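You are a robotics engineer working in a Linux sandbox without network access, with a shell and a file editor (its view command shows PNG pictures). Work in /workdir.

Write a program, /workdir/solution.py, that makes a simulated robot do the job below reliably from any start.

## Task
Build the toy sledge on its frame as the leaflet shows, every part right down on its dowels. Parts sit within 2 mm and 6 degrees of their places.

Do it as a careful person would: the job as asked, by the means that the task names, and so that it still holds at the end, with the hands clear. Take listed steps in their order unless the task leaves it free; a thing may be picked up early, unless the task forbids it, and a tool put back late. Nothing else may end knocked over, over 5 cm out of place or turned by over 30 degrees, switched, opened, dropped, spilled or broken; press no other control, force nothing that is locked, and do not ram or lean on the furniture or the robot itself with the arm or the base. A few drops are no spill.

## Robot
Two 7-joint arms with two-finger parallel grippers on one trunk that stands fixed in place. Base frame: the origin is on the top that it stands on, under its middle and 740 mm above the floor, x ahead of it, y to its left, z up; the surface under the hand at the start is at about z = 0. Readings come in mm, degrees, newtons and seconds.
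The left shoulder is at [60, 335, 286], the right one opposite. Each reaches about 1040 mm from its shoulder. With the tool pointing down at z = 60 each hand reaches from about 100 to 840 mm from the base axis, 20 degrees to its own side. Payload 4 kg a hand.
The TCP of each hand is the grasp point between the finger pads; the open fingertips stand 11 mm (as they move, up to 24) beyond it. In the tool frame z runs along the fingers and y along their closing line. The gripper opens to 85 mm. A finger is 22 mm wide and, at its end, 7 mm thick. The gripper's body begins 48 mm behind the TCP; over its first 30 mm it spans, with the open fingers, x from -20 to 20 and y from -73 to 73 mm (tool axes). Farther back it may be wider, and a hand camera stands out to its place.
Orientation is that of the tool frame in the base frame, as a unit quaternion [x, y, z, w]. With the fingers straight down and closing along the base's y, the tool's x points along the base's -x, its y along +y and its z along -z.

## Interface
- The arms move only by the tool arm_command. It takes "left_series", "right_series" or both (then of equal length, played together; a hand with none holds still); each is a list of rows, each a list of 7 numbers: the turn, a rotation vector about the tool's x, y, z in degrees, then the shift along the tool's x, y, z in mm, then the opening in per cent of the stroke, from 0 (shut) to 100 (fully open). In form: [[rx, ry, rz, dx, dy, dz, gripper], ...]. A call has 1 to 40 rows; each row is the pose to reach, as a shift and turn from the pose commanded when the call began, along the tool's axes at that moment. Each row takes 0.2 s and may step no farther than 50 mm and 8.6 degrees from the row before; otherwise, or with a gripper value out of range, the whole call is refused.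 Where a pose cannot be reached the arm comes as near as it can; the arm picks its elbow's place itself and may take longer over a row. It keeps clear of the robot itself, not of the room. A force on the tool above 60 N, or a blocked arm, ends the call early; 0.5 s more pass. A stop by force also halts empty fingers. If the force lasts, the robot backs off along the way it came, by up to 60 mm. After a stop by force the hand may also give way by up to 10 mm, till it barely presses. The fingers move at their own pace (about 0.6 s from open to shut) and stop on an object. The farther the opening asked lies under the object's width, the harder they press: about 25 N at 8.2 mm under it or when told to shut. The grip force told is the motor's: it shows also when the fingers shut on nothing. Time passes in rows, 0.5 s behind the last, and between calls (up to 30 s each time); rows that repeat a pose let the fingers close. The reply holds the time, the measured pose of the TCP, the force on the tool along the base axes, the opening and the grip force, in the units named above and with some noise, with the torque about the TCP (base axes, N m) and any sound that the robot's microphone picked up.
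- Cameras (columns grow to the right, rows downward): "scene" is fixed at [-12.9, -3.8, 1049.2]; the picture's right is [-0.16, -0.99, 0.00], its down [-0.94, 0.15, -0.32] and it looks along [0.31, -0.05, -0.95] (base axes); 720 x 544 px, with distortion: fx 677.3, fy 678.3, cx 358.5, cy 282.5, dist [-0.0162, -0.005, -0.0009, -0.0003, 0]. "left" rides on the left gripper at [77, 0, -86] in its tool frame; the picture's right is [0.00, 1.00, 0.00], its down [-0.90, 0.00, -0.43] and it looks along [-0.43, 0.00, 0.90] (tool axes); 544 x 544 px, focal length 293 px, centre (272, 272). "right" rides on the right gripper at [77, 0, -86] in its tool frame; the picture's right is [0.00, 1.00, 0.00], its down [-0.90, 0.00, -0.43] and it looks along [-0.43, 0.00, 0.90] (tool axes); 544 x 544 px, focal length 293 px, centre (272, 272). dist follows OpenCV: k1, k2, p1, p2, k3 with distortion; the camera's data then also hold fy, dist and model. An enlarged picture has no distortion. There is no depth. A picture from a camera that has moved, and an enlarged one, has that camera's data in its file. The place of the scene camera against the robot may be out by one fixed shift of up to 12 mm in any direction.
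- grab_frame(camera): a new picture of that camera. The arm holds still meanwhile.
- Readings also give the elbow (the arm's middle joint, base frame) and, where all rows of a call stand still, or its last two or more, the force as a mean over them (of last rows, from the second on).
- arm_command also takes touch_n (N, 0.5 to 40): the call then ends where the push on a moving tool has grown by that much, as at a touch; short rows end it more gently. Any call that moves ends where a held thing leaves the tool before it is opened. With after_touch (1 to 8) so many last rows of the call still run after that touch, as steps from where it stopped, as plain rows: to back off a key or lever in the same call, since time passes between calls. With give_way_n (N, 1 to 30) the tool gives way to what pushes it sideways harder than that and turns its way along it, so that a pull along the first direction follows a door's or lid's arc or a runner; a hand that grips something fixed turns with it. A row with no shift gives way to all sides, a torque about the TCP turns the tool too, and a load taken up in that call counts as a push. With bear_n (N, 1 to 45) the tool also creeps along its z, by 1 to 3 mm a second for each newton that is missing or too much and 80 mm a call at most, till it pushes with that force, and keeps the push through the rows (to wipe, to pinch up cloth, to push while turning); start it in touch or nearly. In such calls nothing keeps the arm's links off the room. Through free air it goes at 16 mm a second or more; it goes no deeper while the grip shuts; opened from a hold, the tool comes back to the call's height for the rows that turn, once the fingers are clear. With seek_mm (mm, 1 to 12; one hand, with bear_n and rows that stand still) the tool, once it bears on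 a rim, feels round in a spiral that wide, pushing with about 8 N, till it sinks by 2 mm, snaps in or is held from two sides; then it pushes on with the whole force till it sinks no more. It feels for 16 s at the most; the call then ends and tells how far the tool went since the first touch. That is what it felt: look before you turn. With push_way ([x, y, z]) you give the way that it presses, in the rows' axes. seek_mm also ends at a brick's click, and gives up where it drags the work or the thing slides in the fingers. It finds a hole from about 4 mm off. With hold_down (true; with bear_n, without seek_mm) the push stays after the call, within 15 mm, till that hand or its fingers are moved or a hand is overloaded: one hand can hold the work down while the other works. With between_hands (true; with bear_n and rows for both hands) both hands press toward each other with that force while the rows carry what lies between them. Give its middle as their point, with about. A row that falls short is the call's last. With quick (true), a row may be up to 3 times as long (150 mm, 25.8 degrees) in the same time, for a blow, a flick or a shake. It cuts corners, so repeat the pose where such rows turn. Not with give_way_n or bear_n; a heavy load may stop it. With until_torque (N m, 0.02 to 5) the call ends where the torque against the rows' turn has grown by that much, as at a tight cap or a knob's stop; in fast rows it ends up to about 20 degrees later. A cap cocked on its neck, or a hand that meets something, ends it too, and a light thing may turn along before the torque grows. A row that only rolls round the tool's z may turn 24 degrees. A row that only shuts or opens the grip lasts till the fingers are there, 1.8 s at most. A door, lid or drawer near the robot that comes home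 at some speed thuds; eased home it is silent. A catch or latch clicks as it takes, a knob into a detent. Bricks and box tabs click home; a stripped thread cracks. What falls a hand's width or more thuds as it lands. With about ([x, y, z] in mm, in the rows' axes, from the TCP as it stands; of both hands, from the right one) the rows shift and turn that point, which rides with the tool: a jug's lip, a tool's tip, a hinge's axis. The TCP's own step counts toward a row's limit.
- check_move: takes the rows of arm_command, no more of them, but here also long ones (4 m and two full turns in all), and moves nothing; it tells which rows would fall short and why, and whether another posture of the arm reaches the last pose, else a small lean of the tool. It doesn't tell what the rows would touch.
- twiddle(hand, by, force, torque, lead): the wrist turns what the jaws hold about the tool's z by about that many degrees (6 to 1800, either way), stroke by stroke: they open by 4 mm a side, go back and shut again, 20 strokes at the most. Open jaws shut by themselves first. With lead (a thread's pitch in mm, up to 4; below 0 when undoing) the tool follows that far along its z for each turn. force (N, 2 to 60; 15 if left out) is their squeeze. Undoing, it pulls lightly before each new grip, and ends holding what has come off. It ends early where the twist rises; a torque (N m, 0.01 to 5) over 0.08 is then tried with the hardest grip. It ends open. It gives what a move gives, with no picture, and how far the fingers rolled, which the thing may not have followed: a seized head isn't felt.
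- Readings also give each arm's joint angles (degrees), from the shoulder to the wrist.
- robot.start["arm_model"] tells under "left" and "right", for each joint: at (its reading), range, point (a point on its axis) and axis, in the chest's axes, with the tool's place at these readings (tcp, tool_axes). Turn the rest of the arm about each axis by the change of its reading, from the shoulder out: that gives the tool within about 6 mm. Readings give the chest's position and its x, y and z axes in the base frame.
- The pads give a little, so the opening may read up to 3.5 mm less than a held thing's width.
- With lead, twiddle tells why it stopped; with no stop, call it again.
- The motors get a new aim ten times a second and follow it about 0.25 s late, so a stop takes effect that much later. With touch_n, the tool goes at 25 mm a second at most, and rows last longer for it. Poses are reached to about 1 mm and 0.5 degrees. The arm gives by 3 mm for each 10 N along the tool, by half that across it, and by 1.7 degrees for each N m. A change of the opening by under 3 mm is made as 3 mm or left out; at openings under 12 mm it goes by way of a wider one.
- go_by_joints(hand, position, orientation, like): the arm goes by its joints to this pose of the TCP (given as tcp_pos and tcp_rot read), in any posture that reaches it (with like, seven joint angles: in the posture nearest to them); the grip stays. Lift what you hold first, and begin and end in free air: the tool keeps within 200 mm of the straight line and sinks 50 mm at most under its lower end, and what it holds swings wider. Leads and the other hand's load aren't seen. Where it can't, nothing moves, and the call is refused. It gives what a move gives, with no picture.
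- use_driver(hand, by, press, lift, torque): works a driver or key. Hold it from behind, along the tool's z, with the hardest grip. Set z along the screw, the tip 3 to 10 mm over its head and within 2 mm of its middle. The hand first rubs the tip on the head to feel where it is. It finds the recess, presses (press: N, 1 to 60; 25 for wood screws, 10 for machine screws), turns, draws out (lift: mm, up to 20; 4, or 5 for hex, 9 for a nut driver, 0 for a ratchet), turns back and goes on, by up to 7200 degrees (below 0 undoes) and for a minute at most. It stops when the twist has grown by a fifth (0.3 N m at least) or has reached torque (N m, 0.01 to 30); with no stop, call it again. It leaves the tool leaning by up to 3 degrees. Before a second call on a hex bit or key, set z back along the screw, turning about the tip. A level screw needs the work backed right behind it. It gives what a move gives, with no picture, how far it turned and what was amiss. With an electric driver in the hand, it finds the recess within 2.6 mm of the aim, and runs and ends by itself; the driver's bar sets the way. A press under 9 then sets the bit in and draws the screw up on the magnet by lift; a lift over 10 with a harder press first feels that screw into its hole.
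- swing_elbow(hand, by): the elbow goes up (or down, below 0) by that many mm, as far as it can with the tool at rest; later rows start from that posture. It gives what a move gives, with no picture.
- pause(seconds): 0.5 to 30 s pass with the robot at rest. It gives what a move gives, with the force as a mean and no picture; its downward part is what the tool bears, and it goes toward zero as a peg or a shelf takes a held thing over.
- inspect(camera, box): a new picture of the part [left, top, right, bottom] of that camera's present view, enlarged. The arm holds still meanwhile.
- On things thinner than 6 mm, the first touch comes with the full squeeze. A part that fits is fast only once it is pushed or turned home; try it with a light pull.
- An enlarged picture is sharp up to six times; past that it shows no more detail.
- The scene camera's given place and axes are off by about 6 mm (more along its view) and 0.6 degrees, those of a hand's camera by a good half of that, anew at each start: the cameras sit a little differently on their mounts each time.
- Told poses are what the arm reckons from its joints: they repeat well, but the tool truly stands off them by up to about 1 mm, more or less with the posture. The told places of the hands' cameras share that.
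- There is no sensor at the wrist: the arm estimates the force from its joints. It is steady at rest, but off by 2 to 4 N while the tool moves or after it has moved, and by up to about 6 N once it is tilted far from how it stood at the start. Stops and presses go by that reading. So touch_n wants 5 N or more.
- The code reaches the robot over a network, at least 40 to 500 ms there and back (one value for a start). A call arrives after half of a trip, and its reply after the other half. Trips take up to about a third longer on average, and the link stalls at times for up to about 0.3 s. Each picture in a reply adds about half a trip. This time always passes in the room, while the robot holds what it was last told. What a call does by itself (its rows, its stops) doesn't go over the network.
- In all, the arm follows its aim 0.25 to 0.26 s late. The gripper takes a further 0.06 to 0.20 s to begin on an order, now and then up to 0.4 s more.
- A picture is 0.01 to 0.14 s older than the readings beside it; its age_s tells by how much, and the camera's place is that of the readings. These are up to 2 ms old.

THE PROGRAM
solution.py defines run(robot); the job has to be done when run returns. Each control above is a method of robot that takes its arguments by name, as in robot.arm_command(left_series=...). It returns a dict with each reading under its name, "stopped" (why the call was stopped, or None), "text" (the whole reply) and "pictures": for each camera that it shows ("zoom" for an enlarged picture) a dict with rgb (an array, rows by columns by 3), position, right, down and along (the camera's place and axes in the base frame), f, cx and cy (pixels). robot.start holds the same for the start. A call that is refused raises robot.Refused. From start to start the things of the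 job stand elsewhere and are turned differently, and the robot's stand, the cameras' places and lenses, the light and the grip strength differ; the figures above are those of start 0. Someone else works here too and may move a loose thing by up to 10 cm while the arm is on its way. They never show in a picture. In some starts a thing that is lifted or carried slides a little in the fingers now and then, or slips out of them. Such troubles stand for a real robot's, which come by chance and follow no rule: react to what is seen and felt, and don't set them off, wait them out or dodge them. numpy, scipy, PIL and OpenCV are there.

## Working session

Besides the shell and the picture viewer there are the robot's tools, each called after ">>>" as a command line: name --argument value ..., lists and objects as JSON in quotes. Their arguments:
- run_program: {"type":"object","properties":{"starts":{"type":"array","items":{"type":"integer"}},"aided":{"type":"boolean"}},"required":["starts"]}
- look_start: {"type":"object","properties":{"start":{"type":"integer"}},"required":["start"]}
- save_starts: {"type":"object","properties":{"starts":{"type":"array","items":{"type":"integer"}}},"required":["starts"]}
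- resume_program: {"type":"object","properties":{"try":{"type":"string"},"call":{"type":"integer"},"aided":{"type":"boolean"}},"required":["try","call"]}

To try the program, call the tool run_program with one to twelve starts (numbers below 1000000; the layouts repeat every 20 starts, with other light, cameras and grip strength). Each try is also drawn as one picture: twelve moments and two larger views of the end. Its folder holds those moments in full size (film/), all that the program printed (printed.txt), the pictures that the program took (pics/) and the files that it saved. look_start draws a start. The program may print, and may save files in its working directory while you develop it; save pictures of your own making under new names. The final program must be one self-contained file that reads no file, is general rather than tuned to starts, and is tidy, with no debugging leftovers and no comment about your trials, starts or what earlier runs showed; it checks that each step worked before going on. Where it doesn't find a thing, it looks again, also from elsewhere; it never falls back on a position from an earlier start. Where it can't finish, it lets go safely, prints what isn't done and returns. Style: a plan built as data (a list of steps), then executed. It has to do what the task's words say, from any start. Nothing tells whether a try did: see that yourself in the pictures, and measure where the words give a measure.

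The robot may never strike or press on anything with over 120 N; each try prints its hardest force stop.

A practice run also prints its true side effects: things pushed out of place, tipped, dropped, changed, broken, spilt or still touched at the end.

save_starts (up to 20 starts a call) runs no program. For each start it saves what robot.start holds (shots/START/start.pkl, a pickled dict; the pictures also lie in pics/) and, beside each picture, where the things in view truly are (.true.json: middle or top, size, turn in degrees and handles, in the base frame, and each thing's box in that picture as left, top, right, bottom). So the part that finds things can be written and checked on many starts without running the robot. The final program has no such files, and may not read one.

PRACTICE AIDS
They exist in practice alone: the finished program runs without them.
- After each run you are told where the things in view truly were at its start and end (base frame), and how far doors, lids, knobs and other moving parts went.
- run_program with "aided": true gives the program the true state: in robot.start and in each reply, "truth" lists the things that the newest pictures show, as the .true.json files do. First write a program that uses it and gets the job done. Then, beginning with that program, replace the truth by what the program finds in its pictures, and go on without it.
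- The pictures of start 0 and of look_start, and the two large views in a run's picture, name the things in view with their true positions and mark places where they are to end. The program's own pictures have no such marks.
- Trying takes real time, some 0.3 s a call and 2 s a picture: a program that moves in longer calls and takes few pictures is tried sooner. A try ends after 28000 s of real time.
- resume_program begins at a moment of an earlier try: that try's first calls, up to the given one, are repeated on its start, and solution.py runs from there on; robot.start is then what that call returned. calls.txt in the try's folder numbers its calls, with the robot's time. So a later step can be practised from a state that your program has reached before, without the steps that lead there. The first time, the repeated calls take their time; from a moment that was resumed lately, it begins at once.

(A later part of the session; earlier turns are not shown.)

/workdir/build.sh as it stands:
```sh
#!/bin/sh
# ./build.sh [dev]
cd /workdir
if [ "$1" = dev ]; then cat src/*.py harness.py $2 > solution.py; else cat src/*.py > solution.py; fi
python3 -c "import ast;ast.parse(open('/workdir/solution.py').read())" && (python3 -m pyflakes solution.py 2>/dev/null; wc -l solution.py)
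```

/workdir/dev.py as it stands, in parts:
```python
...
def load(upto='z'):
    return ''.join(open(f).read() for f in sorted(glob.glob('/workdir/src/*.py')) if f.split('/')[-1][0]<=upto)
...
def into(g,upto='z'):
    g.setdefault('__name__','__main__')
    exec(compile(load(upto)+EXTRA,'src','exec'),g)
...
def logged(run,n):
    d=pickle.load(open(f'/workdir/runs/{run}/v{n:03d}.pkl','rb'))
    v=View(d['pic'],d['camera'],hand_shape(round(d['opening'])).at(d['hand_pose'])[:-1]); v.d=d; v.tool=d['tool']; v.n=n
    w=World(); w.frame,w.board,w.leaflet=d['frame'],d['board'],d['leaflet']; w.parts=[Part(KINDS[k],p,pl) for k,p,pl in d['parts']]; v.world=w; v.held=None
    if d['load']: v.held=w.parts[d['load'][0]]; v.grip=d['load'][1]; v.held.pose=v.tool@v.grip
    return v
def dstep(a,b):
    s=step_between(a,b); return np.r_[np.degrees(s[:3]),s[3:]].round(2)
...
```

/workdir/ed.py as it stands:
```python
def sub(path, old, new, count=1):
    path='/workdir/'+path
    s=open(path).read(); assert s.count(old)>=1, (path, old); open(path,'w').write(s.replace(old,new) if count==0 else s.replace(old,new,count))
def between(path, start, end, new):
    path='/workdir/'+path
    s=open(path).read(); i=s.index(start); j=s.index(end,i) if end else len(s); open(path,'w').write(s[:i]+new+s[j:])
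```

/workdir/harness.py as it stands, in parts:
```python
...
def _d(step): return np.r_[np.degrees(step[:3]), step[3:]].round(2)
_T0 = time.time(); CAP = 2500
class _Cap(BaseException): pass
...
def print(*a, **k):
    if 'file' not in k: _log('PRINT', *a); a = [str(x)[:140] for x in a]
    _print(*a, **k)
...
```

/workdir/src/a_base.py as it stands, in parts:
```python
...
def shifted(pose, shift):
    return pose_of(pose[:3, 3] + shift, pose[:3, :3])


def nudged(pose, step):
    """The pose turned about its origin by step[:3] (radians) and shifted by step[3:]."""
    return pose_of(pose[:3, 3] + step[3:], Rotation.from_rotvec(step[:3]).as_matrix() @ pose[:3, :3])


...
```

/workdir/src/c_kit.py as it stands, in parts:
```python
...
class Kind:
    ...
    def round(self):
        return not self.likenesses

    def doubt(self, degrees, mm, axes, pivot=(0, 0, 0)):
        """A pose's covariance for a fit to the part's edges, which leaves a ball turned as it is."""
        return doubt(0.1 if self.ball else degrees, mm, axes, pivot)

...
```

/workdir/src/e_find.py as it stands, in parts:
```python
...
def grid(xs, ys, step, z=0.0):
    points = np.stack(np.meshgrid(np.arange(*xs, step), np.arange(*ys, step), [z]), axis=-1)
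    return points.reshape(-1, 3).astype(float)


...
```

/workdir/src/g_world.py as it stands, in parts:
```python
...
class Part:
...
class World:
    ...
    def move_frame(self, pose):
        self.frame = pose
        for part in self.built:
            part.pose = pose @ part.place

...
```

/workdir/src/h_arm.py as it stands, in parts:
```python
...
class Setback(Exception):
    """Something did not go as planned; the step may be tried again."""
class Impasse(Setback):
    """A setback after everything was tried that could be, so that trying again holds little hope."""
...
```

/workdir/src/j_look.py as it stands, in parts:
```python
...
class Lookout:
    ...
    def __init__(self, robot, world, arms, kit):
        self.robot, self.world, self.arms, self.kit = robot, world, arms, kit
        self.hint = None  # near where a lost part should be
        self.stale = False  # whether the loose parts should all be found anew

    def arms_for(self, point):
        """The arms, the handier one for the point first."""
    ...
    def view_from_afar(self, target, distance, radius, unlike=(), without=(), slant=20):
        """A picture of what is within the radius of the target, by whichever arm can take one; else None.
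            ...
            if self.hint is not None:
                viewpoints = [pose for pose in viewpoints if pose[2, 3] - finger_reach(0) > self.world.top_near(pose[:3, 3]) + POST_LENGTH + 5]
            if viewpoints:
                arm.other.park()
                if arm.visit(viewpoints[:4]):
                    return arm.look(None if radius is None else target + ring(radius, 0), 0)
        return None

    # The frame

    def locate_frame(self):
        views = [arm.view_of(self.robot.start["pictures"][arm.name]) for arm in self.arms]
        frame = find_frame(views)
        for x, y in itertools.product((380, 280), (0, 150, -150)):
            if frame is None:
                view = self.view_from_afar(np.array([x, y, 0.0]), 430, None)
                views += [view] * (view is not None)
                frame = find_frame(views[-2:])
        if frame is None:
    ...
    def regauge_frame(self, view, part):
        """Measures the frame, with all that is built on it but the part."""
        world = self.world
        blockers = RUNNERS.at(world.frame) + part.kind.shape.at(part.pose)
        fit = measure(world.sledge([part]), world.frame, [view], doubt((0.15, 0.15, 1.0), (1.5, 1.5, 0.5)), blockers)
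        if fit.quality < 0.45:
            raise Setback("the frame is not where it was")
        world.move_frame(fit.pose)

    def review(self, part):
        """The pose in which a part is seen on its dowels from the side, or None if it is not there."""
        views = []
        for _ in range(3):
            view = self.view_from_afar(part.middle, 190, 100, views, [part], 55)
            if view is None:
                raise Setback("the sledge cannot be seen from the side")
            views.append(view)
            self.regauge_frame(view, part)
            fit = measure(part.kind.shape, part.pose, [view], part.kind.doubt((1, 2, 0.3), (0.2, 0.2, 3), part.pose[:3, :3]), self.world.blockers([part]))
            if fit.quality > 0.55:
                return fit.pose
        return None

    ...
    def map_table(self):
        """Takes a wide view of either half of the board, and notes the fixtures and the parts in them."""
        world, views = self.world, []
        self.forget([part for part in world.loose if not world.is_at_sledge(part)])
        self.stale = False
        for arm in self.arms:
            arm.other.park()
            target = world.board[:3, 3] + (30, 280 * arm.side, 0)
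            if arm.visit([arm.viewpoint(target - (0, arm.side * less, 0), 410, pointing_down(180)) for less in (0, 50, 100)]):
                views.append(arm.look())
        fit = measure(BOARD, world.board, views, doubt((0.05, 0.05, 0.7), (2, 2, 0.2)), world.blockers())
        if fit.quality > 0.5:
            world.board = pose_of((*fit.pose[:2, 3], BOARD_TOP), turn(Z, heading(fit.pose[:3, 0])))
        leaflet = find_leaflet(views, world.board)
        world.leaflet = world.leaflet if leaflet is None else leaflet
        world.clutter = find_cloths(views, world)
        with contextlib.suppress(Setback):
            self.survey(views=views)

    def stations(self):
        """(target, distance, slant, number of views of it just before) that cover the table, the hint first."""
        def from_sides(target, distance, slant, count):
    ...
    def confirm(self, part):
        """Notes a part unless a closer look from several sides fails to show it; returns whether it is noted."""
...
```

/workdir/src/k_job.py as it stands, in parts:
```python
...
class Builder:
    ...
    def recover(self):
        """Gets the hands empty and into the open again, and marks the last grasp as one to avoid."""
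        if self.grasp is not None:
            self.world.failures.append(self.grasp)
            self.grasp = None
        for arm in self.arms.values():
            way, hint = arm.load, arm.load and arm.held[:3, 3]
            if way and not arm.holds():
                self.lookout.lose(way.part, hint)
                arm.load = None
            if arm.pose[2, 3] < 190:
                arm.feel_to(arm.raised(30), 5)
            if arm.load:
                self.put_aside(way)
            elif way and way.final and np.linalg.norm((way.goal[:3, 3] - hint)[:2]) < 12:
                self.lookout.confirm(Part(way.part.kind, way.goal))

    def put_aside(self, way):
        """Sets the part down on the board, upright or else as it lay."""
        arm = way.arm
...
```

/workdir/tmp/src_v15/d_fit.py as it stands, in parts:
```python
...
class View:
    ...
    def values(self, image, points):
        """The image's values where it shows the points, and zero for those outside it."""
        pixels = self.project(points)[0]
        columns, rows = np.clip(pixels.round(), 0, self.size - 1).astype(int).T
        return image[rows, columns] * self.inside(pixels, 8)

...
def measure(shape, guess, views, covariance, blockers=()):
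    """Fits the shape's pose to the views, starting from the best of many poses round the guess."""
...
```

```bash
cd /workdir; cat src/e_find.py src/f_kin.py; sed -n 136,150p src/h_arm.py
```

```text
# ----------------------------------------------------------------------------------------------
# Finding a shape in a picture
# ----------------------------------------------------------------------------------------------

def grid(xs, ys, step, z=0.0):
    points = np.stack(np.meshgrid(np.arange(*xs, step), np.arange(*ys, step), [z]), axis=-1)
    return points.reshape(-1, 3).astype(float)


def read_at(view, image, spots, offsets):
    """The image's values at each spot (rows) shifted by each offset (columns)."""
    origins, offsets = (np.float32(points @ view.camera[:3, :3]) for points in (spots - view.eye, offsets))
    x, y, depth = (origins[:, k, None] + offsets[:, k] for k in range(3))
    scale = view.focal / np.maximum(depth, 1)
    return cv2.remap(image, x * scale + float(view.middle[0]), y * scale + float(view.middle[1]), cv2.INTER_LINEAR)


def outline_match(shape, rotation, spots, view):
    """Up to 1, how well the view's edges run along the shape's outline, on all its sides, if it is
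    so turned and has its middle at each of the spots, which lie near each other."""
    middle = spots.mean(axis=0)
    index, outline = shape.seen_from(shape.centre + (view.eye - middle) @ rotation)
    index = index[outline & ~shape.on_hole[index]]
    rim = (shape.points[index] - shape.centre) @ rotation.T
    pixels = view.project(middle + rim)[0]
    along = view.project(middle + rim + 0.1 * shape.tangents[index] @ rotation.T)[0] - pixels
    order = np.argsort(np.arctan2(*np.linalg.svd(pixels - pixels.mean(axis=0), full_matrices=False)[0].T[::-1]))
    lengths = np.cumsum((np.linalg.norm(along, axis=1) * shape.lengths[index])[order])
    chosen = order[np.searchsorted(lengths, (np.arange(48) + 0.5) / 48 * lengths[-1])]
    angles = 2 * np.arctan2(along[chosen, 1], along[chosen, 0])
    wanted = -np.c_[np.cos(angles), np.sin(angles)].reshape(4, 24) / 12
    quarters = np.einsum("nqk,qk->nq", read_at(view, view.slants, spots, rim[chosen]).reshape(-1, 4, 24), wanted)
    return 0.6 * quarters.mean(axis=1) + 0.4 * quarters.min(axis=1)


def search(shape, colour, rotations, spots, views, blockers=()):
    """The score and the pose of the likeliest place for the shape's middle among the spots.
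    The colour picks out a few places, and the outline decides among them."""
    shown, promise, images = [], 0.0, []
    for view in views:
        mask = view.free_of(blockers)
        images.append(view.colours[colour] * mask)
        shown.append(view.values(mask, spots) > 0)
        promise += view.values(view.blurred(images[-1], 2) - view.blurred(images[-1], 14), spots) * shown[-1]
    shown = np.array(shown)
    counts = shown.sum(axis=0) + 0.3
    keep = np.argsort(-promise / counts)[:min(12000, np.count_nonzero(promise / counts > 0.08))]
    spots, shown, counts = spots[keep], shown[:, keep], counts[keep]
    pairs = [(view, image, visible) for view, image, visible in zip(views, images, shown) if visible.any()]
    if not pairs:
        return 0.0, None

    rim = shape.samples(14) - shape.centre
    inner = rim * (1 - np.minimum(0.5, 10 / np.ptp(shape.corners, axis=0)))
    filled = np.zeros((len(rotations), len(spots)))
    for (view, image, visible), (row, rotation) in itertools.product(pairs, zip(filled, rotations)):
        row[visible] += read_at(view, image, spots[visible], inner @ rotation.T).mean(axis=1)
    filled /= counts
    tiles = np.floor(spots[:, :2] / (40 if len(rotations) == 1 else 100)) @ (1, 1000)
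    groups = [(row[tiles == tile].max(), k, tile) for tile in np.unique(tiles) for k, row in enumerate(filled)]

    best = 0.0, None
    for most, k, tile in sorted(groups, reverse=True)[:120]:
        if most < 1.2 * best[0]:
            break
        within = np.flatnonzero((tiles == tile) & (filled[k] > 0.5 * most))
        scores = np.zeros(len(within))
        for view, _, visible in pairs:
            if visible[within].any():
                scores += outline_match(shape, rotations[k], spots[within], view) * visible[within]
        scores *= np.minimum(1, filled[k, within] / 0.65) / counts[within]
        if len(scores) and scores.max() > best[0]:
            best = scores.max(), pose_of(spots[within[scores.argmax()]] - rotations[k] @ shape.centre, rotations[k])
    return best


def yawed(rotation, start, stop, step):
    return [turn(Z, yaw) @ rotation for yaw in np.arange(start, stop, step)]


def find_frame(views):
    """The frame's pose, from one of its beams and the edges of the rest of it, or None."""
    spots = grid((100, 750), (-500, 500), 3.0, BEAM_TOP + BEAM.centre[2])
    tried = []
    for view in views + views:
        beam = search(BEAM, "pale wood", yawed(np.eye(3), 0, 180, 5), spots, [view], tried)[1]
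        if beam is None:
            continue
        fits = [measure(FRAME, beam @ pose_of((side * DOWEL_X, 0, 0)), [view], doubt((1, 1, 2), 5)) for side in (-1, 1)]
        best = max(fits, key=lambda fit: fit.merit)
        if best.quality > 0.7 and best.seen > 400:
            ways = [pose_of((*best.pose[:2, 3], BEAM_TOP), rotation)
                    for rotation in yawed(turn(Z, heading(best.pose[:3, 0])), 0, 360, 180)]
            return max(ways, key=lambda way: sum(measure(shape, pose, [other], doubt(0.7, 4), FRAME.at(way)).merit for other in views
                                                 for shape, pose in ((RUNNERS, way), (BOARD, way @ inverse(FRAME_ON_BOARD)))))
        tried += BEAM.at(beam)
    return None


def find_leaflet(views, board):
    """The leaflet's pose behind the board, from the white along the foot of its page, or None."""
    row = np.linspace(-206, 206, 30)
    page = [(0.53 * z, y, z) for y in row for z in (3, 14)] + [(0.53 * z, y, z) for y in (-206, 206) for z in range(20, 70, 10)]
    beside = [(x, y, 0) for y in row for x in (-3, -9)] + [(0.53 * z, y, z) for y in (-216, 216) for z in range(0, 70, 8)]
    points, signs = np.array(page + beside), np.repeat([1, -1], [len(page), len(beside)])
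    spots = carry(board, grid((-300, 300), (165, 300), 3.0, -BOARD_TOP))
    rotations = yawed(board[:3, :3], 78, 103, 1.5)
    scores = np.zeros((len(rotations), len(spots)))
    for view in views:
        evidence = (2 * view.colours["white"] - 1) * view.free_of([])
        for row, rotation in zip(scores, rotations):
            row += read_at(view, evidence, spots, points @ rotation.T) @ signs
    which, where = np.unravel_index(scores.argmax(), scores.shape)
    return pose_of(spots[where], rotations[which]) if scores.max() > 40 else None


def find_cloths(views, world):
    """Points on the broad red or green things beside the board."""
    spots = grid((-50, 750), (-800, 800), 10.0, 15.0)
    spots = spots[world.past_board(spots) > 5]
    covered = np.zeros(len(spots), bool)
    for view in views:
        coloured = np.maximum(view.colours["red"], view.colours["green"]) * view.free_of(world.blockers()) > 0.4
        size = int(32 * view.ground_scale)
        broad = cv2.morphologyEx(np.uint8(coloured), cv2.MORPH_OPEN, cv2.getStructuringElement(cv2.MORPH_ELLIPSE, (size, size)))
        covered |= view.values(broad, spots) > 0
    return np.vstack([spots[covered], spots[covered] + 25 * Z])


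def resting_height(shape, rotation):
    """How high the shape's middle is over the ground that it rests on."""
    return -((shape.corners - shape.centre) @ rotation[2]).min()


def likeliest(kind, spots, views, blockers):
    """The score and the pose of the likeliest part of a kind that rests on one of the spots."""
    best = 0.0, None
    for lie in [np.eye(3), *kind.other_lies]:
        upright = lie[2, 2] > 0.9
        rotations = [lie] if kind.round and upright else yawed(lie, 0, 180 if upright else 360, 280 / kind.shape.radius)
        found = search(kind.shape, kind.colour, rotations, spots + Z * resting_height(kind.shape, lie), views, blockers)
        best = max(best, found, key=lambda pair: pair[0])
        if best[0] > kind.sure:
            break
    return best


def ball_attitude(shape, pose, views, blockers):
    """The pose of a ball with a flat and a hole, turned as the views show; as given if they do not tell."""
    def evidence(pose, spread):
        matches = [EdgeMatches(shape, pose, view, edges, 3 * spread) for view, edges in visible_edges(shape, pose, views, blockers)]
        return sum(match.residuals(pose, spread)[1].sum() - 0.35 * match.weights.sum() for match in matches)

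    tilts = [turn(Z, yaw) @ turn(Y, tilt) for tilt in range(54, 180, 17) for yaw in np.arange(0, 360, 17 / np.sin(np.radians(tilt)))]
    guesses = sorted((pose_of(pose[:3, 3], tilt) for tilt in tilts), key=lambda guess: -evidence(guess, 0.9))
    fits = [measure(shape, guess, views, doubt((6, 6, 0.1), 0.4, guess[:3, :3]), blockers).pose for guess in guesses[:3]]
    choices = [(pose, 0), (pose_of(pose[:3, 3]), 2)] + [(fit, 5) for fit in fits]
    return max(choices, key=lambda choice: evidence(choice[0], 0.35) - choice[1] * len(views))[0]


def colour_evidence(view, colour, blockers, layers):
    """An image that is above zero where the colour shows on no known thing of that colour, and below
    zero where it is missing and no known thing could hide it."""
    value = 2 * view.colours[colour] - 1
    return np.where(value > 0, value * cv2.erode(view.painted(layers) * view.free_of([]), np.ones((3, 3))), value * view.free_of(blockers))


def colour_share(kind, pose, views, blockers):
    """How much of what a view would show of a part has its colour, in the view where that is least."""
    points = carry(pose, kind.shape.centre + kind.shape.filling)
    values = [view.values(view.colours[kind.colour], points[view.shows(points, blockers)]) for view in views]
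    return min((shown.mean() for shown in values if len(shown) > 0.2 * len(points)), default=0.0)


def silhouette_sums(view, image, points):
    """For rows of points that fill a shape, about the image's sum over its silhouette, in square mm."""
    pixels, depth = view.project(points)
    offsets = (pixels - pixels.mean(axis=1, keepdims=True)) * depth[..., None] / view.focal
    return sample(image, pixels).mean(axis=1) * 12 * np.sqrt(np.abs(np.linalg.det(offsets.transpose(0, 2, 1) @ offsets))) / points.shape[1]


def tumbled_guesses(kind, spots, views, blockers, layers):
    """Poses, turned any way, that would best account for the part's colour in the views. Each is
    bred from a random crowd of poses with their middles on the likeliest of the spots."""
    images = [colour_evidence(view, kind.colour, blockers, layers) for view in views]
    promise = sum(view.values(view.blurred(image, 2), spots) for view, image in zip(views, images))
    seeds = spots[np.argsort(-promise)[:min(3000, np.count_nonzero(promise > max(0.6, 0.5 * promise.max())))]]
    random = np.random.default_rng(0)
    for _ in range(4 * (len(seeds) > 0)):
        middles, turns = random.choice(seeds, 5000), Rotation.from_quat(random.normal(size=(5000, 4)))
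        for spread in np.geomspace(1, 0.08, 9):
            points = middles[:, None] + kind.shape.filling @ turns.as_matrix().transpose(0, 2, 1)
            scores = sum(silhouette_sums(view, view.blurred(image, 1 + 2 * spread), points) for view, image in zip(views, images))
            order = np.lexsort((-scores, points[..., 2].min(axis=1) < -3))
            rotation, middle, parents = turns[order[0]].as_matrix(), middles[order[0]], np.repeat(order[:60], 20)
            middles = middles[parents] + random.normal(size=(1200, 3)) * spread * kind.shape.radius / 6
            turns = Rotation.from_rotvec(random.normal(size=(1200, 3)) * spread * 0.3) * turns[parents]
        yield pose_of(middle - rotation @ kind.shape.centre, rotation)
        seeds = seeds[np.argsort(kind.shape.depth((seeds - middle) @ rotation + kind.shape.centre))[:1 + 2 * len(seeds) // 3]]


def measure_loose(kind, guess, views, blockers, looseness=1.0):
    """Fits a part that may lean somewhat otherwise than guessed."""
    axes = guess[:3, :3]
    return measure(kind.shape, guess, views, doubt(np.multiply(kind.leans, looseness), 2.5, axes, axes @ kind.shape.centre), blockers)


def find_tumbled(kind, spots, views, blockers, layers):
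    """The best fit of a part that may lie in any way, on or against other things."""
    def fitted(guesses):
        fits = [measure_loose(kind, guess @ twist, views, blockers, 1.5) for guess in guesses for twist in kind.twists]
        return sorted(fits, key=lambda fit: -fit.worth)

    fits = fitted(tumbled_guesses(kind, spots, views, blockers, layers))
    return next(iter(fitted(fit.pose for fit in fits[:2])), Fit(None))

# ----------------------------------------------------------------------------------------------
# Arm kinematics, many poses at a time
# ----------------------------------------------------------------------------------------------

class Kinematics:
    """An arm's forward and inverse kinematics, for postures with the elbow up."""

    MARGINS = np.array([12, 12, 12, 4, 15, 8, 12])  # kept from the joints' ends

    def __init__(self, model, chest):
        self.at = np.array(model["at"], float)
        self.low, self.high = np.array(model["range"], float).T
        self.axes = unit(model["axis"])
        self.points = np.array(model["point"]) + chest
        axes = Rotation.from_matrix(np.array(model["tool_axes"]).T).as_matrix()
        self.tool = pose_of(np.array(model["tcp"]) + chest, axes)
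        self.base = self.points[0] * [1, 1, 0]
        self.crosses = np.array([np.cross(axis, -np.eye(3)) for axis in self.axes])

    def forward(self, joints):
        """For rows of joint angles: the tool's poses, and the joints' points and axes."""
        change = np.radians(np.atleast_2d(joints) - self.at)
        rotation = np.tile(np.eye(3), (len(change), 1, 1))
        shift = np.zeros((len(change), 3))
        points, axes = [], []
        for point, axis, cross, angle in zip(self.points, self.axes, self.crosses, change.T[..., None, None]):
            points.append(rotation @ point + shift)
            axes.append(rotation @ axis)
            rotation = rotation @ (np.eye(3) + np.sin(angle) * cross + (1 - np.cos(angle)) * cross @ cross)
            shift = points[-1] - rotation @ point
        poses = np.tile(np.eye(4), (len(change), 1, 1))
        poses[:, :3, :3] = rotation @ self.tool[:3, :3]
        poses[:, :3, 3] = rotation @ self.tool[:3, 3] + shift
        return poses, np.stack(points, axis=1), np.stack(axes, axis=1)

    def follow(self, targets, joints, weights=np.ones(7), rounds=12):
        """The joint angles near the given ones that reach the targets, and which of them do."""
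        joints = np.array(joints, float)
        for _ in range(rounds):
            poses, points, axes = self.forward(joints)
            spins = Rotation.from_matrix(targets[:, :3, :3] @ poses[:, :3, :3].transpose(0, 2, 1)).as_rotvec()
            errors = np.c_[spins * 200, targets[:, :3, 3] - poses[:, :3, 3]]
            if np.abs(errors).max() < 0.1:
                break
            columns = np.concatenate([axes * 200, np.cross(axes, poses[:, None, :3, 3] - points)], axis=2)
            weighted = columns * weights[:, None]
            normal = columns.transpose(0, 2, 1) @ weighted + 16 * np.eye(6)
            steps = np.degrees((weighted @ np.linalg.solve(normal, errors[..., None]))[..., 0])
            joints += steps / np.maximum(1, np.abs(steps).max(axis=1, keepdims=True) / 25)
        return joints, np.abs(errors).max(axis=1) < 1.0

    def leeway(self, joints):
        """How far each posture is from the joints' ends, in units of their margins."""
        return (np.minimum(joints - self.low, self.high - joints) / self.MARGINS).min(axis=-1)

    def effort(self, start, ends):
        """The cost of going from one posture to each of some others, and of working in these."""
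        spare = np.minimum(ends - self.low, self.high - ends) - self.MARGINS
        return np.abs(ends - start).max(axis=1) / 120 + 2 * np.clip(1 - spare / 20, 0, 1).sum(axis=1) + np.abs(ends[:, 2]) / 30

    def solve(self, targets, swivel=0.0):
        """Joint angles for the targets with the third joint at the swivel, and which are good."""
        targets = np.array(targets).reshape(-1, 4, 4)
        seeds = np.tile([0.0, 25.0, swivel, 100.0, 0.0, 55.0, 0.0], (len(targets), 1))
        wrist_length = np.linalg.norm(self.tool[:3, 3] - self.points[5])
        wrists = targets[:, :3, 3] - wrist_length * targets[:, :3, 2]
        for _ in range(10):
            _, points, axes = self.forward(seeds)
            errors = wrists - points[:, 5]
            columns = np.cross(axes, points[:, 5:6] - points)[:, [0, 1, 3]]
            normal = columns.transpose(0, 2, 1) @ columns + 400 * np.eye(3)
            steps = np.degrees((columns @ np.linalg.solve(normal, errors[..., None]))[..., 0])
            seeds[:, [0, 1, 3]] += np.clip(steps, -30, 30)
        for joint, column in ((4, 2), (5, 2), (6, 0)):
            poses, _, axes = self.forward(seeds)
            axis, have, want = axes[:, joint], poses[:, :3, column], targets[:, :3, column]
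            along = (axis * have).sum(axis=1) * (axis * want).sum(axis=1)
            sine = (axis * np.cross(have, want)).sum(axis=1)
            seeds[:, joint] += np.degrees(np.arctan2(sine, (have * want).sum(axis=1) - along))
        joints, reached = self.follow(targets, seeds, np.array([1, 1, 0, 1, 1, 1, 1.0]))
        joints = (joints + 180) % 360 - 180
        return joints, reached & (self.leeway(joints) > 1)

        hand = hand_shape(round(self.opening if opening is None else opening))
        return View(picture, told @ self.correction, hand.at(told @ inverse(self.mount))[:-1])

    def look(self, points=None, margin=12.0):
        """A picture, enlarged to show the points and so many mm round them."""
        if points is None:
            picture = self.robot.grab_frame(camera=self.name)["pictures"][self.name]
        else:
            focal, middle = self.lens
            local = carry(inverse(self.pose @ self.mount @ self.correction), points)
            depth = np.maximum(local[:, 2:], 30)
            pixels = np.clip(local[:, :2] / depth * focal + middle, 0, self.PICTURE)
            half = np.clip(np.ptp(pixels, axis=0).max() / 2 + margin * focal / np.median(depth), 48, self.PICTURE / 2)
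            centre = np.clip((pixels.min(0) + pixels.max(0)) / 2, half, self.PICTURE - half)
            frame = [int(value) for value in np.r_[centre - half, centre + half]]
```

```bash
cd /workdir; cat dev.py; cat t27.py; ls shots | head -30; grep -E "measure r(9|10|11|12)[0-9] " runs/016_start35/dev.txt | awk '{print $1,$4,$5,$6,$7}' | tail -30 | tr '\n' ';'
```

```text
import glob, pickle, sys, os
os.environ["OPENBLAS_NUM_THREADS"]=os.environ["OMP_NUM_THREADS"]="1"
import cv2; cv2.setNumThreads(1)
import numpy as np
np.set_printoptions(precision=2,suppress=True,linewidth=200)
def load(upto='z'):
    return ''.join(open(f).read() for f in sorted(glob.glob('/workdir/src/*.py')) if f.split('/')[-1][0]<=upto)
EXTRA='''
def told(p): return pose_of(p['position'], Rotation.from_matrix(np.c_[p['right'],p['down'],p['along']]).as_matrix())
def draw(view, items, blockers=(), up=1):
    im=np.ascontiguousarray(view.rgb[:,:,::-1]).copy()
    if up!=1: im=cv2.resize(im,None,fx=up,fy=up,interpolation=cv2.INTER_CUBIC)
    for shape,pose in items:
        e=view.edges_of(shape,pose,blockers)
        if not len(e[0]): continue
        m=EdgeMatches(shape,pose,view,e,1.0)
        r,w=m.residuals(pose,0.35)
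        for p,rr,ww,o in zip(m.pixels,r,w,m.outline):
            ok=ww>0 and abs(rr)<max(0.35,1/m.scale)
            c=(0,255,0) if ok else ((255,0,255) if o else (255,160,0))
            cv2.circle(im,tuple(np.round(((p+0.5)*up-0.5)*16).astype(int)),12,c,-1,cv2.LINE_AA,4)
    return im
def sheet(ims,path,cols=3,size=None):
    ims=[cv2.resize(i,(size,size)) if size else i for i in ims]
    ims=ims+[ims[0]*0]*(-len(ims)%cols)
    cv2.imwrite(path,np.vstack([np.hstack(ims[i:i+cols]) for i in range(0,len(ims),cols)]))
'''
def into(g,upto='z'):
    g.setdefault('__name__','__main__')
    exec(compile(load(upto)+EXTRA,'src','exec'),g)
EXTRA+='''
import pickle,time
def survey_log(s,run='007'):
    d=pickle.load(open(f'/workdir/runs/{run}_start{s}/log.pkl','rb')); return d['log'],d['truth']
def log_view(e,corr=np.eye(4)):
    v=View(e['pic'],e['told']@corr,hand_shape(round(e['opening'])).at(e['tool'])[:-1]); v.told,v.tool=e['told'],e['tool']; v.tag=e['tag']; v.arm=e['hand']; return v
'''
EXTRA+='''
KINDS={k.name:k for k in (WHITE_SLAT,RED_SLAT,RAIL,BACK_REST,POST,KNOB)}
def logged(run,n):
    d=pickle.load(open(f'/workdir/runs/{run}/v{n:03d}.pkl','rb'))
    v=View(d['pic'],d['camera'],hand_shape(round(d['opening'])).at(d['hand_pose'])[:-1]); v.d=d; v.tool=d['tool']; v.n=n
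    w=World(); w.frame,w.board,w.leaflet=d['frame'],d['board'],d['leaflet']; w.parts=[Part(KINDS[k],p,pl) for k,p,pl in d['parts']]; v.world=w; v.held=None
    if d['load']: v.held=w.parts[d['load'][0]]; v.grip=d['load'][1]; v.held.pose=v.tool@v.grip
    return v
def dstep(a,b):
    s=step_between(a,b); return np.r_[np.degrees(s[:3]),s[3:]].round(2)
def overlay(v,up=2):
    w=v.world; held=[v.held] if v.held else []
    a=draw(v,[(w.sledge(held),w.frame)],RUNNERS.at(w.frame)+[x for h in held for x in h.kind.shape.at(h.pose)],up)
    if v.held:
        v2=View(dict(rgb=a[:,:,::-1],f=v.focal*up,cx=(v.middle[0]+.5)*up,cy=(v.middle[1]+.5)*up),v.camera,v.hand)
        m=EdgeMatches(v.held.kind.shape,v.held.pose,v2,v2.edges_of(v.held.kind.shape,v.held.pose,[]),1.0)
        for p in m.pixels: cv2.circle(a,tuple(np.round(p*16).astype(int)),14,(0,255,255),-1,cv2.LINE_AA,4)
    return a
'''
import dev,sys; dev.into(globals())
# t27 RUN nparts n.. : overlay the loose parts known at view nparts on views n..
run=sys.argv[1]; w=logged(run,int(sys.argv[2])).world; ims=[]
for p in w.loose: print(p.kind.name,p.middle,p.pose[:3,0],p.pose[:3,2])
for n in map(int,sys.argv[3:]):
    v=logged(run,n); ims.append(draw(v,[(p.kind.shape,p.pose) for p in w.loose],[b for b in w.blockers(w.loose)]))
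sheet(ims,'tmp/v.png',min(3,len(ims)),size=544)
0
1
10
11
12
13
14
15
16
17
18
19
2
3
4
5
6
7
8
9
320.6 r95 [33] q=0.79 seen=602;327.2 r95 [34] q=0.91 seen=873;408.8 r95 [41] q=0.94 seen=1277;410.8 r95 [42] q=0.94 seen=1255;417.3 r95 [43] q=0.91 seen=1158;424.2 r95 [44] q=0.88 seen=865;490.7 r99 [47] q=0.92 seen=960;492.9 r99 [48] q=0.91 seen=846;499.6 r99 [49] q=0.89 seen=634;505.2 r99 [50] q=0.87 seen=1216;539.4 r99 [53] q=0.92 seen=983;541.5 r99 [54] q=0.95 seen=950;547.9 r99 [55] q=0.95 seen=857;553.7 r99 [56] q=0.95 seen=927;581.2 r99 [59] q=0.90 seen=1333;583.4 r99 [60] q=0.90 seen=1229;590.1 r99 [61] q=0.90 seen=1030;595.3 r99 [62] q=0.89 seen=1245;618.2 r99 [65] q=0.84 seen=917;620.3 r99 [66] q=0.85 seen=875;627.8 r99 [67] q=0.92 seen=788;634.8 r99 [68] q=0.90 seen=1602;694.5 r99 [75] q=0.78 seen=1036;696.6 r99 [76] q=0.82 seen=987;705.4 r99 [77] q=0.93 seen=889;711.6 r99 [78] q=0.90 seen=1621;733.9 r99 [81] q=0.91 seen=1464;736.0 r99 [82] q=0.92 seen=1213;742.5 r99 [83] q=0.92 seen=1127;749.5 r99 [84] q=0.88 seen=1289;
```

```bash
cd /workdir; python3 - <<'E'
from ed import *
sub('src/j_look.py', '''        self.stale = False  # whether the loose parts should all be found anew
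''', '''        self.stale = False  # whether the loose parts should all be found anew
        self.astray = False  # whether the frame should be
''')
sub('src/j_look.py', '''    # The frame

''', '''    def views_from_sides(self, count, target, distance, radius, without=()):
        views = []
        for _ in range(count):
            view = self.view_from_afar(target, distance, radius, views, without, 35)
            views += [view] * (view is not None)
        return views

    # The frame

''')
sub('src/j_look.py', '''        views = []
        for _ in range(3 if part.kind.ball else 2):
            view = self.view_from_afar(part.middle, 220, part.kind.shape.radius + 25, views, [part], 35)
            views += [view] * (view is not None)
''', '''        views = self.views_from_sides(3 if part.kind.ball else 2, part.middle, 220, part.kind.shape.radius + 25, [part])
''')
sub('src/j_look.py', '''        if fit.quality < 0.45:
            raise Setback("the frame is not where it was")
        world.move_frame(fit.pose)
''', '''        if fit.quality < 0.45:
            self.astray = True
            raise Setback("the frame is not where it was")
        world.move_frame(fit.pose)

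    def refind_frame(self):
        """Looks for the sledge all round the place where it was."""
        world = self.world
        sledge, views = world.sledge(), self.views_from_sides(2, world.frame[:3, 3], 320, 170)
        for shift in sorted(grid((-100, 101), (-100, 101), 20), key=np.linalg.norm):
            fit = measure(sledge, shifted(world.frame, shift), views, doubt((1.5, 1.5, 5), (8, 8, 4)))
            if fit.quality > 0.65:
                self.astray = False
                return world.move_frame(fit.pose)
        raise Impasse("the frame was not found again")
''')
sub('src/k_job.py', '''                self.lookout.confirm(Part(way.part.kind, way.goal))
''', '''                self.lookout.confirm(Part(way.part.kind, way.goal))
        if self.lookout.astray:
            self.lookout.refind_frame()
''')
E
cat > t34.py <<'E'
import dev,sys; dev.into(globals())
run=sys.argv[1]
import glob
vs=[logged(run,n) for n in map(int,sys.argv[2:])]
w=vs[0].world; sledge=w.sledge(); true=w.frame
rng=np.random.default_rng(1)
print([round(v.ground_scale,2) for v in vs], len(w.built))
for trial in range(5):
    start=nudged(true,np.r_[0,0,np.radians(rng.normal()*6),rng.normal(size=2)*(0 if trial==0 else 25),rng.uniform(-8,0)])
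    t=time.time(); qs=[]
    for k,shift in enumerate(sorted(grid((-100,101),(-100,101),20),key=np.linalg.norm)):
        fit=measure(sledge,shifted(start,shift),vs,doubt((1.5,1.5,5),(8,8,4))); qs.append(round(fit.quality,2))
        if fit.quality>0.65: break
    print(dstep(true,start),k,'q',qs[-1],'max false',max(qs[:-1],default=0),dstep(true,fit.pose),'%.0fs'%(time.time()-t))
E
grep -E "look [0-9]+ " runs/016_start35/dev.txt | awk '{printf "%s:%s:%s ", $1,$4,$6}' | tail -c 1200
```

```text
:36:f=1326 375.9:37:f=1027 382.9:38:f=1027 394.9:39:f=1592 396.3:40:f=1349 408.8:41:f=427 410.8:42:f=406 417.3:43:f=392 424.2:44:f=441 462.2:45:f=1153 463.5:46:f=894 490.7:47:f=596 492.9:48:f=617 499.6:49:f=590 505.2:50:f=441 520.5:51:f=1153 521.8:52:f=894 539.4:53:f=332 541.5:54:f=326 547.9:55:f=315 553.7:56:f=443 563.5:57:f=1153 564.7:58:f=889 581.2:59:f=344 583.4:60:f=344 590.1:61:f=344 595.3:62:f=440 604.1:63:f=647 605.3:64:f=540 618.2:65:f=508 620.3:66:f=508 627.8:67:f=507 634.8:68:f=440 644.9:69:f=647 646.3:70:f=534 666.3:71:f=583 671.9:72:f=587 683.7:73:f=647 684.9:74:f=534 694.5:75:f=510 696.6:76:f=507 705.4:77:f=502 711.6:78:f=441 720.2:79:f=838 721.4:80:f=689 733.9:81:f=627 736.0:82:f=627 742.5:83:f=605 749.5:84:f=443 757.5:85:f=1560 764.2:86:f=1560 773.9:87:f=1576 785.5:88:f=1576 790.1:89:f=1560 799.1:90:f=1576 819.3:91:f=1658 820.7:92:f=1384 845.0:93:f=1576 852.9:94:f=1560 856.7:95:f=1560 864.9:96:f=490 870.7:97:f=491 877.6:98:f=1658 883.5:99:f=1658 893.9:100:f=1658 905.5:101:f=1576 910.1:102:f=1560 919.0:103:f=1576 929.2:104:f=1560 934.5:105:f=1576 938.3:106:f=1576 973.5:107:f=1658 974.9:108:f=1421 1023.1:109:f=491 1028.1:110:f=1576 1032.7:111:f=1560 1042.5:112:f=1576 
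```

```bash
cd /workdir; (timeout 500 python3 t34.py 016_start35 96 97 > tmp/a.txt 2>&1 &); timeout 500 python3 t34.py 016_start35 44 50 2>&1 | tail -7; sleep 20; cat tmp/a.txt
```

```text
[np.float64(1.5), np.float64(1.51)] 4
[-0.   -0.    2.07  0.    0.   -0.41] 0 q 0.8 max false 0 [ 0.17  0.4   0.   -0.57  0.89  0.33] 1s
[ -0.    -0.     5.43  11.16 -13.42  -4.73] 0 q 0.8 max false 0 [ 0.17  0.4   0.   -0.57  0.89  0.33] 1s
[-0.   -0.    2.19  7.35  0.71 -3.69] 0 q 0.81 max false 0 [ 0.17  0.4   0.   -0.57  0.89  0.33] 1s
[  0.     0.    -4.42  -4.07 -12.05  -4.37] 0 q 0.8 max false 0 [ 0.17  0.4   0.   -0.57  0.89  0.33] 1s
[ -0.     0.     0.24  -7.31 -19.55  -5.9 ] 4 q 0.8 max false 0.56 [ 0.17  0.4   0.   -0.57  0.89  0.33] 4s
[np.float64(1.74), np.float64(1.74)] 10
[-0.   -0.    2.07  0.    0.   -0.41] 0 q 0.87 max false 0 [ 0.13 -0.04  0.01 -0.41  0.89  0.82] 1s
[ -0.    -0.     5.43  11.16 -13.42  -4.73] 0 q 0.66 max false 0 [ 0.16 -0.02 -0.03 -0.4  -1.79  0.81] 1s
[-0.   -0.    2.19  7.35  0.71 -3.69] 0 q 0.87 max false 0 [ 0.13 -0.04  0.01 -0.41  0.89  0.82] 1s
[  0.    -0.    -4.42  -4.07 -12.05  -4.37] 4 q 0.87 max false 0.62 [ 0.13 -0.04  0.01 -0.41  0.89  0.82] 5s
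[ -0.     0.     0.24  -7.31 -19.55  -5.9 ] 4 q 0.86 max false 0.54 [ 0.13 -0.04  0.01 -0.41  0.89  0.82] 6s
```

```bash
cd /workdir; python3 - <<'E'
from ed import *
between('src/j_look.py', '''        for shift in sorted(grid((-100, 101), (-100, 101), 20), key=np.linalg.norm):''', '''    def review(self, part):''',
'''        guesses = [shifted(world.frame, shift) for shift in grid((-100, 101), (-100, 101), 20)]
        fit = max((measure(sledge, guess, views, doubt((1.5, 1.5, 5), (8, 8, 4))) for guess in guesses), key=lambda fit: fit.worth)
        if fit.quality < 0.65:
            raise Impasse("the frame was not found again")
        self.astray = False
        world.move_frame(fit.pose)

''')
sub('src/k_job.py', '''        with contextlib.suppress(Setback):
            self.recover()
        for arm in self.arms.values():
            with contextlib.suppress(Setback):
''', '''        self.lookout.astray = False
        with contextlib.suppress(Exception):
            self.recover()
        for arm in self.arms.values():
            with contextlib.suppress(Exception):
''')
sub('harness.py', 'CAP = 2500', 'CAP = 4200')
E
cat > t35.py <<'E'
import dev,sys; dev.into(globals())
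import json
ims=[]
for s in range(20):
    d=pickle.load(open(f'shots/{s}/start.pkl','rb')); p=d['pictures']['scene']
    t=json.load(open(sorted(glob.glob(f'shots/{s}/pics/*scene*.true.json'))[0])) if 0 else None
E
ls shots/0 shots/0/pics; python3 - <<'E'
import json,glob
f=glob.glob('/workdir/shots/0/pics/*scene*true.json')[0]
d=json.load(open(f)); d=d if isinstance(d,list) else d.get('things',d)
for t in d:
    if 'leaflet' in str(t): print(t)
E
```

```text
shots/0:
pics
start.pkl

shots/0/pics:
000_left.json
000_left.png
000_left.true.json
000_right.json
000_right.png
000_right.true.json
000_scene.json
000_scene.png
000_scene.true.json
{'name': 'sledge leaflet', 'centre': [663.0, -51.0, 133.0], 'size': [420.0, 193.0, 265.0], 'yaw': -89.0, 'tilt': 0, 'foot_top_z': [0.0, 265.0], 'box': [174, -2, 449, 164]}
```

```bash
cd /workdir; python3 - <<'E'
import json,glob,cv2,numpy as np
ims=[]
for s in range(20):
    d=json.load(open(f'shots/{s}/pics/000_scene.true.json')); d=d if isinstance(d,list) else d.get('things',d)
    b=[t['box'] for t in d if 'leaflet' in t['name']]
    im=cv2.imread(f'shots/{s}/pics/000_scene.png')
    if b:
        l,t,r,bt=np.clip(b[0],0,720); im=im[t:bt,l:r]
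    ims.append(cv2.resize(im,(400,240),interpolation=cv2.INTER_CUBIC))
cv2.imwrite('tmp/v.png',np.vstack([np.hstack(ims[i:i+4]) for i in range(0,20,4)]))
E
./build.sh
```

```text
2346 solution.py
```

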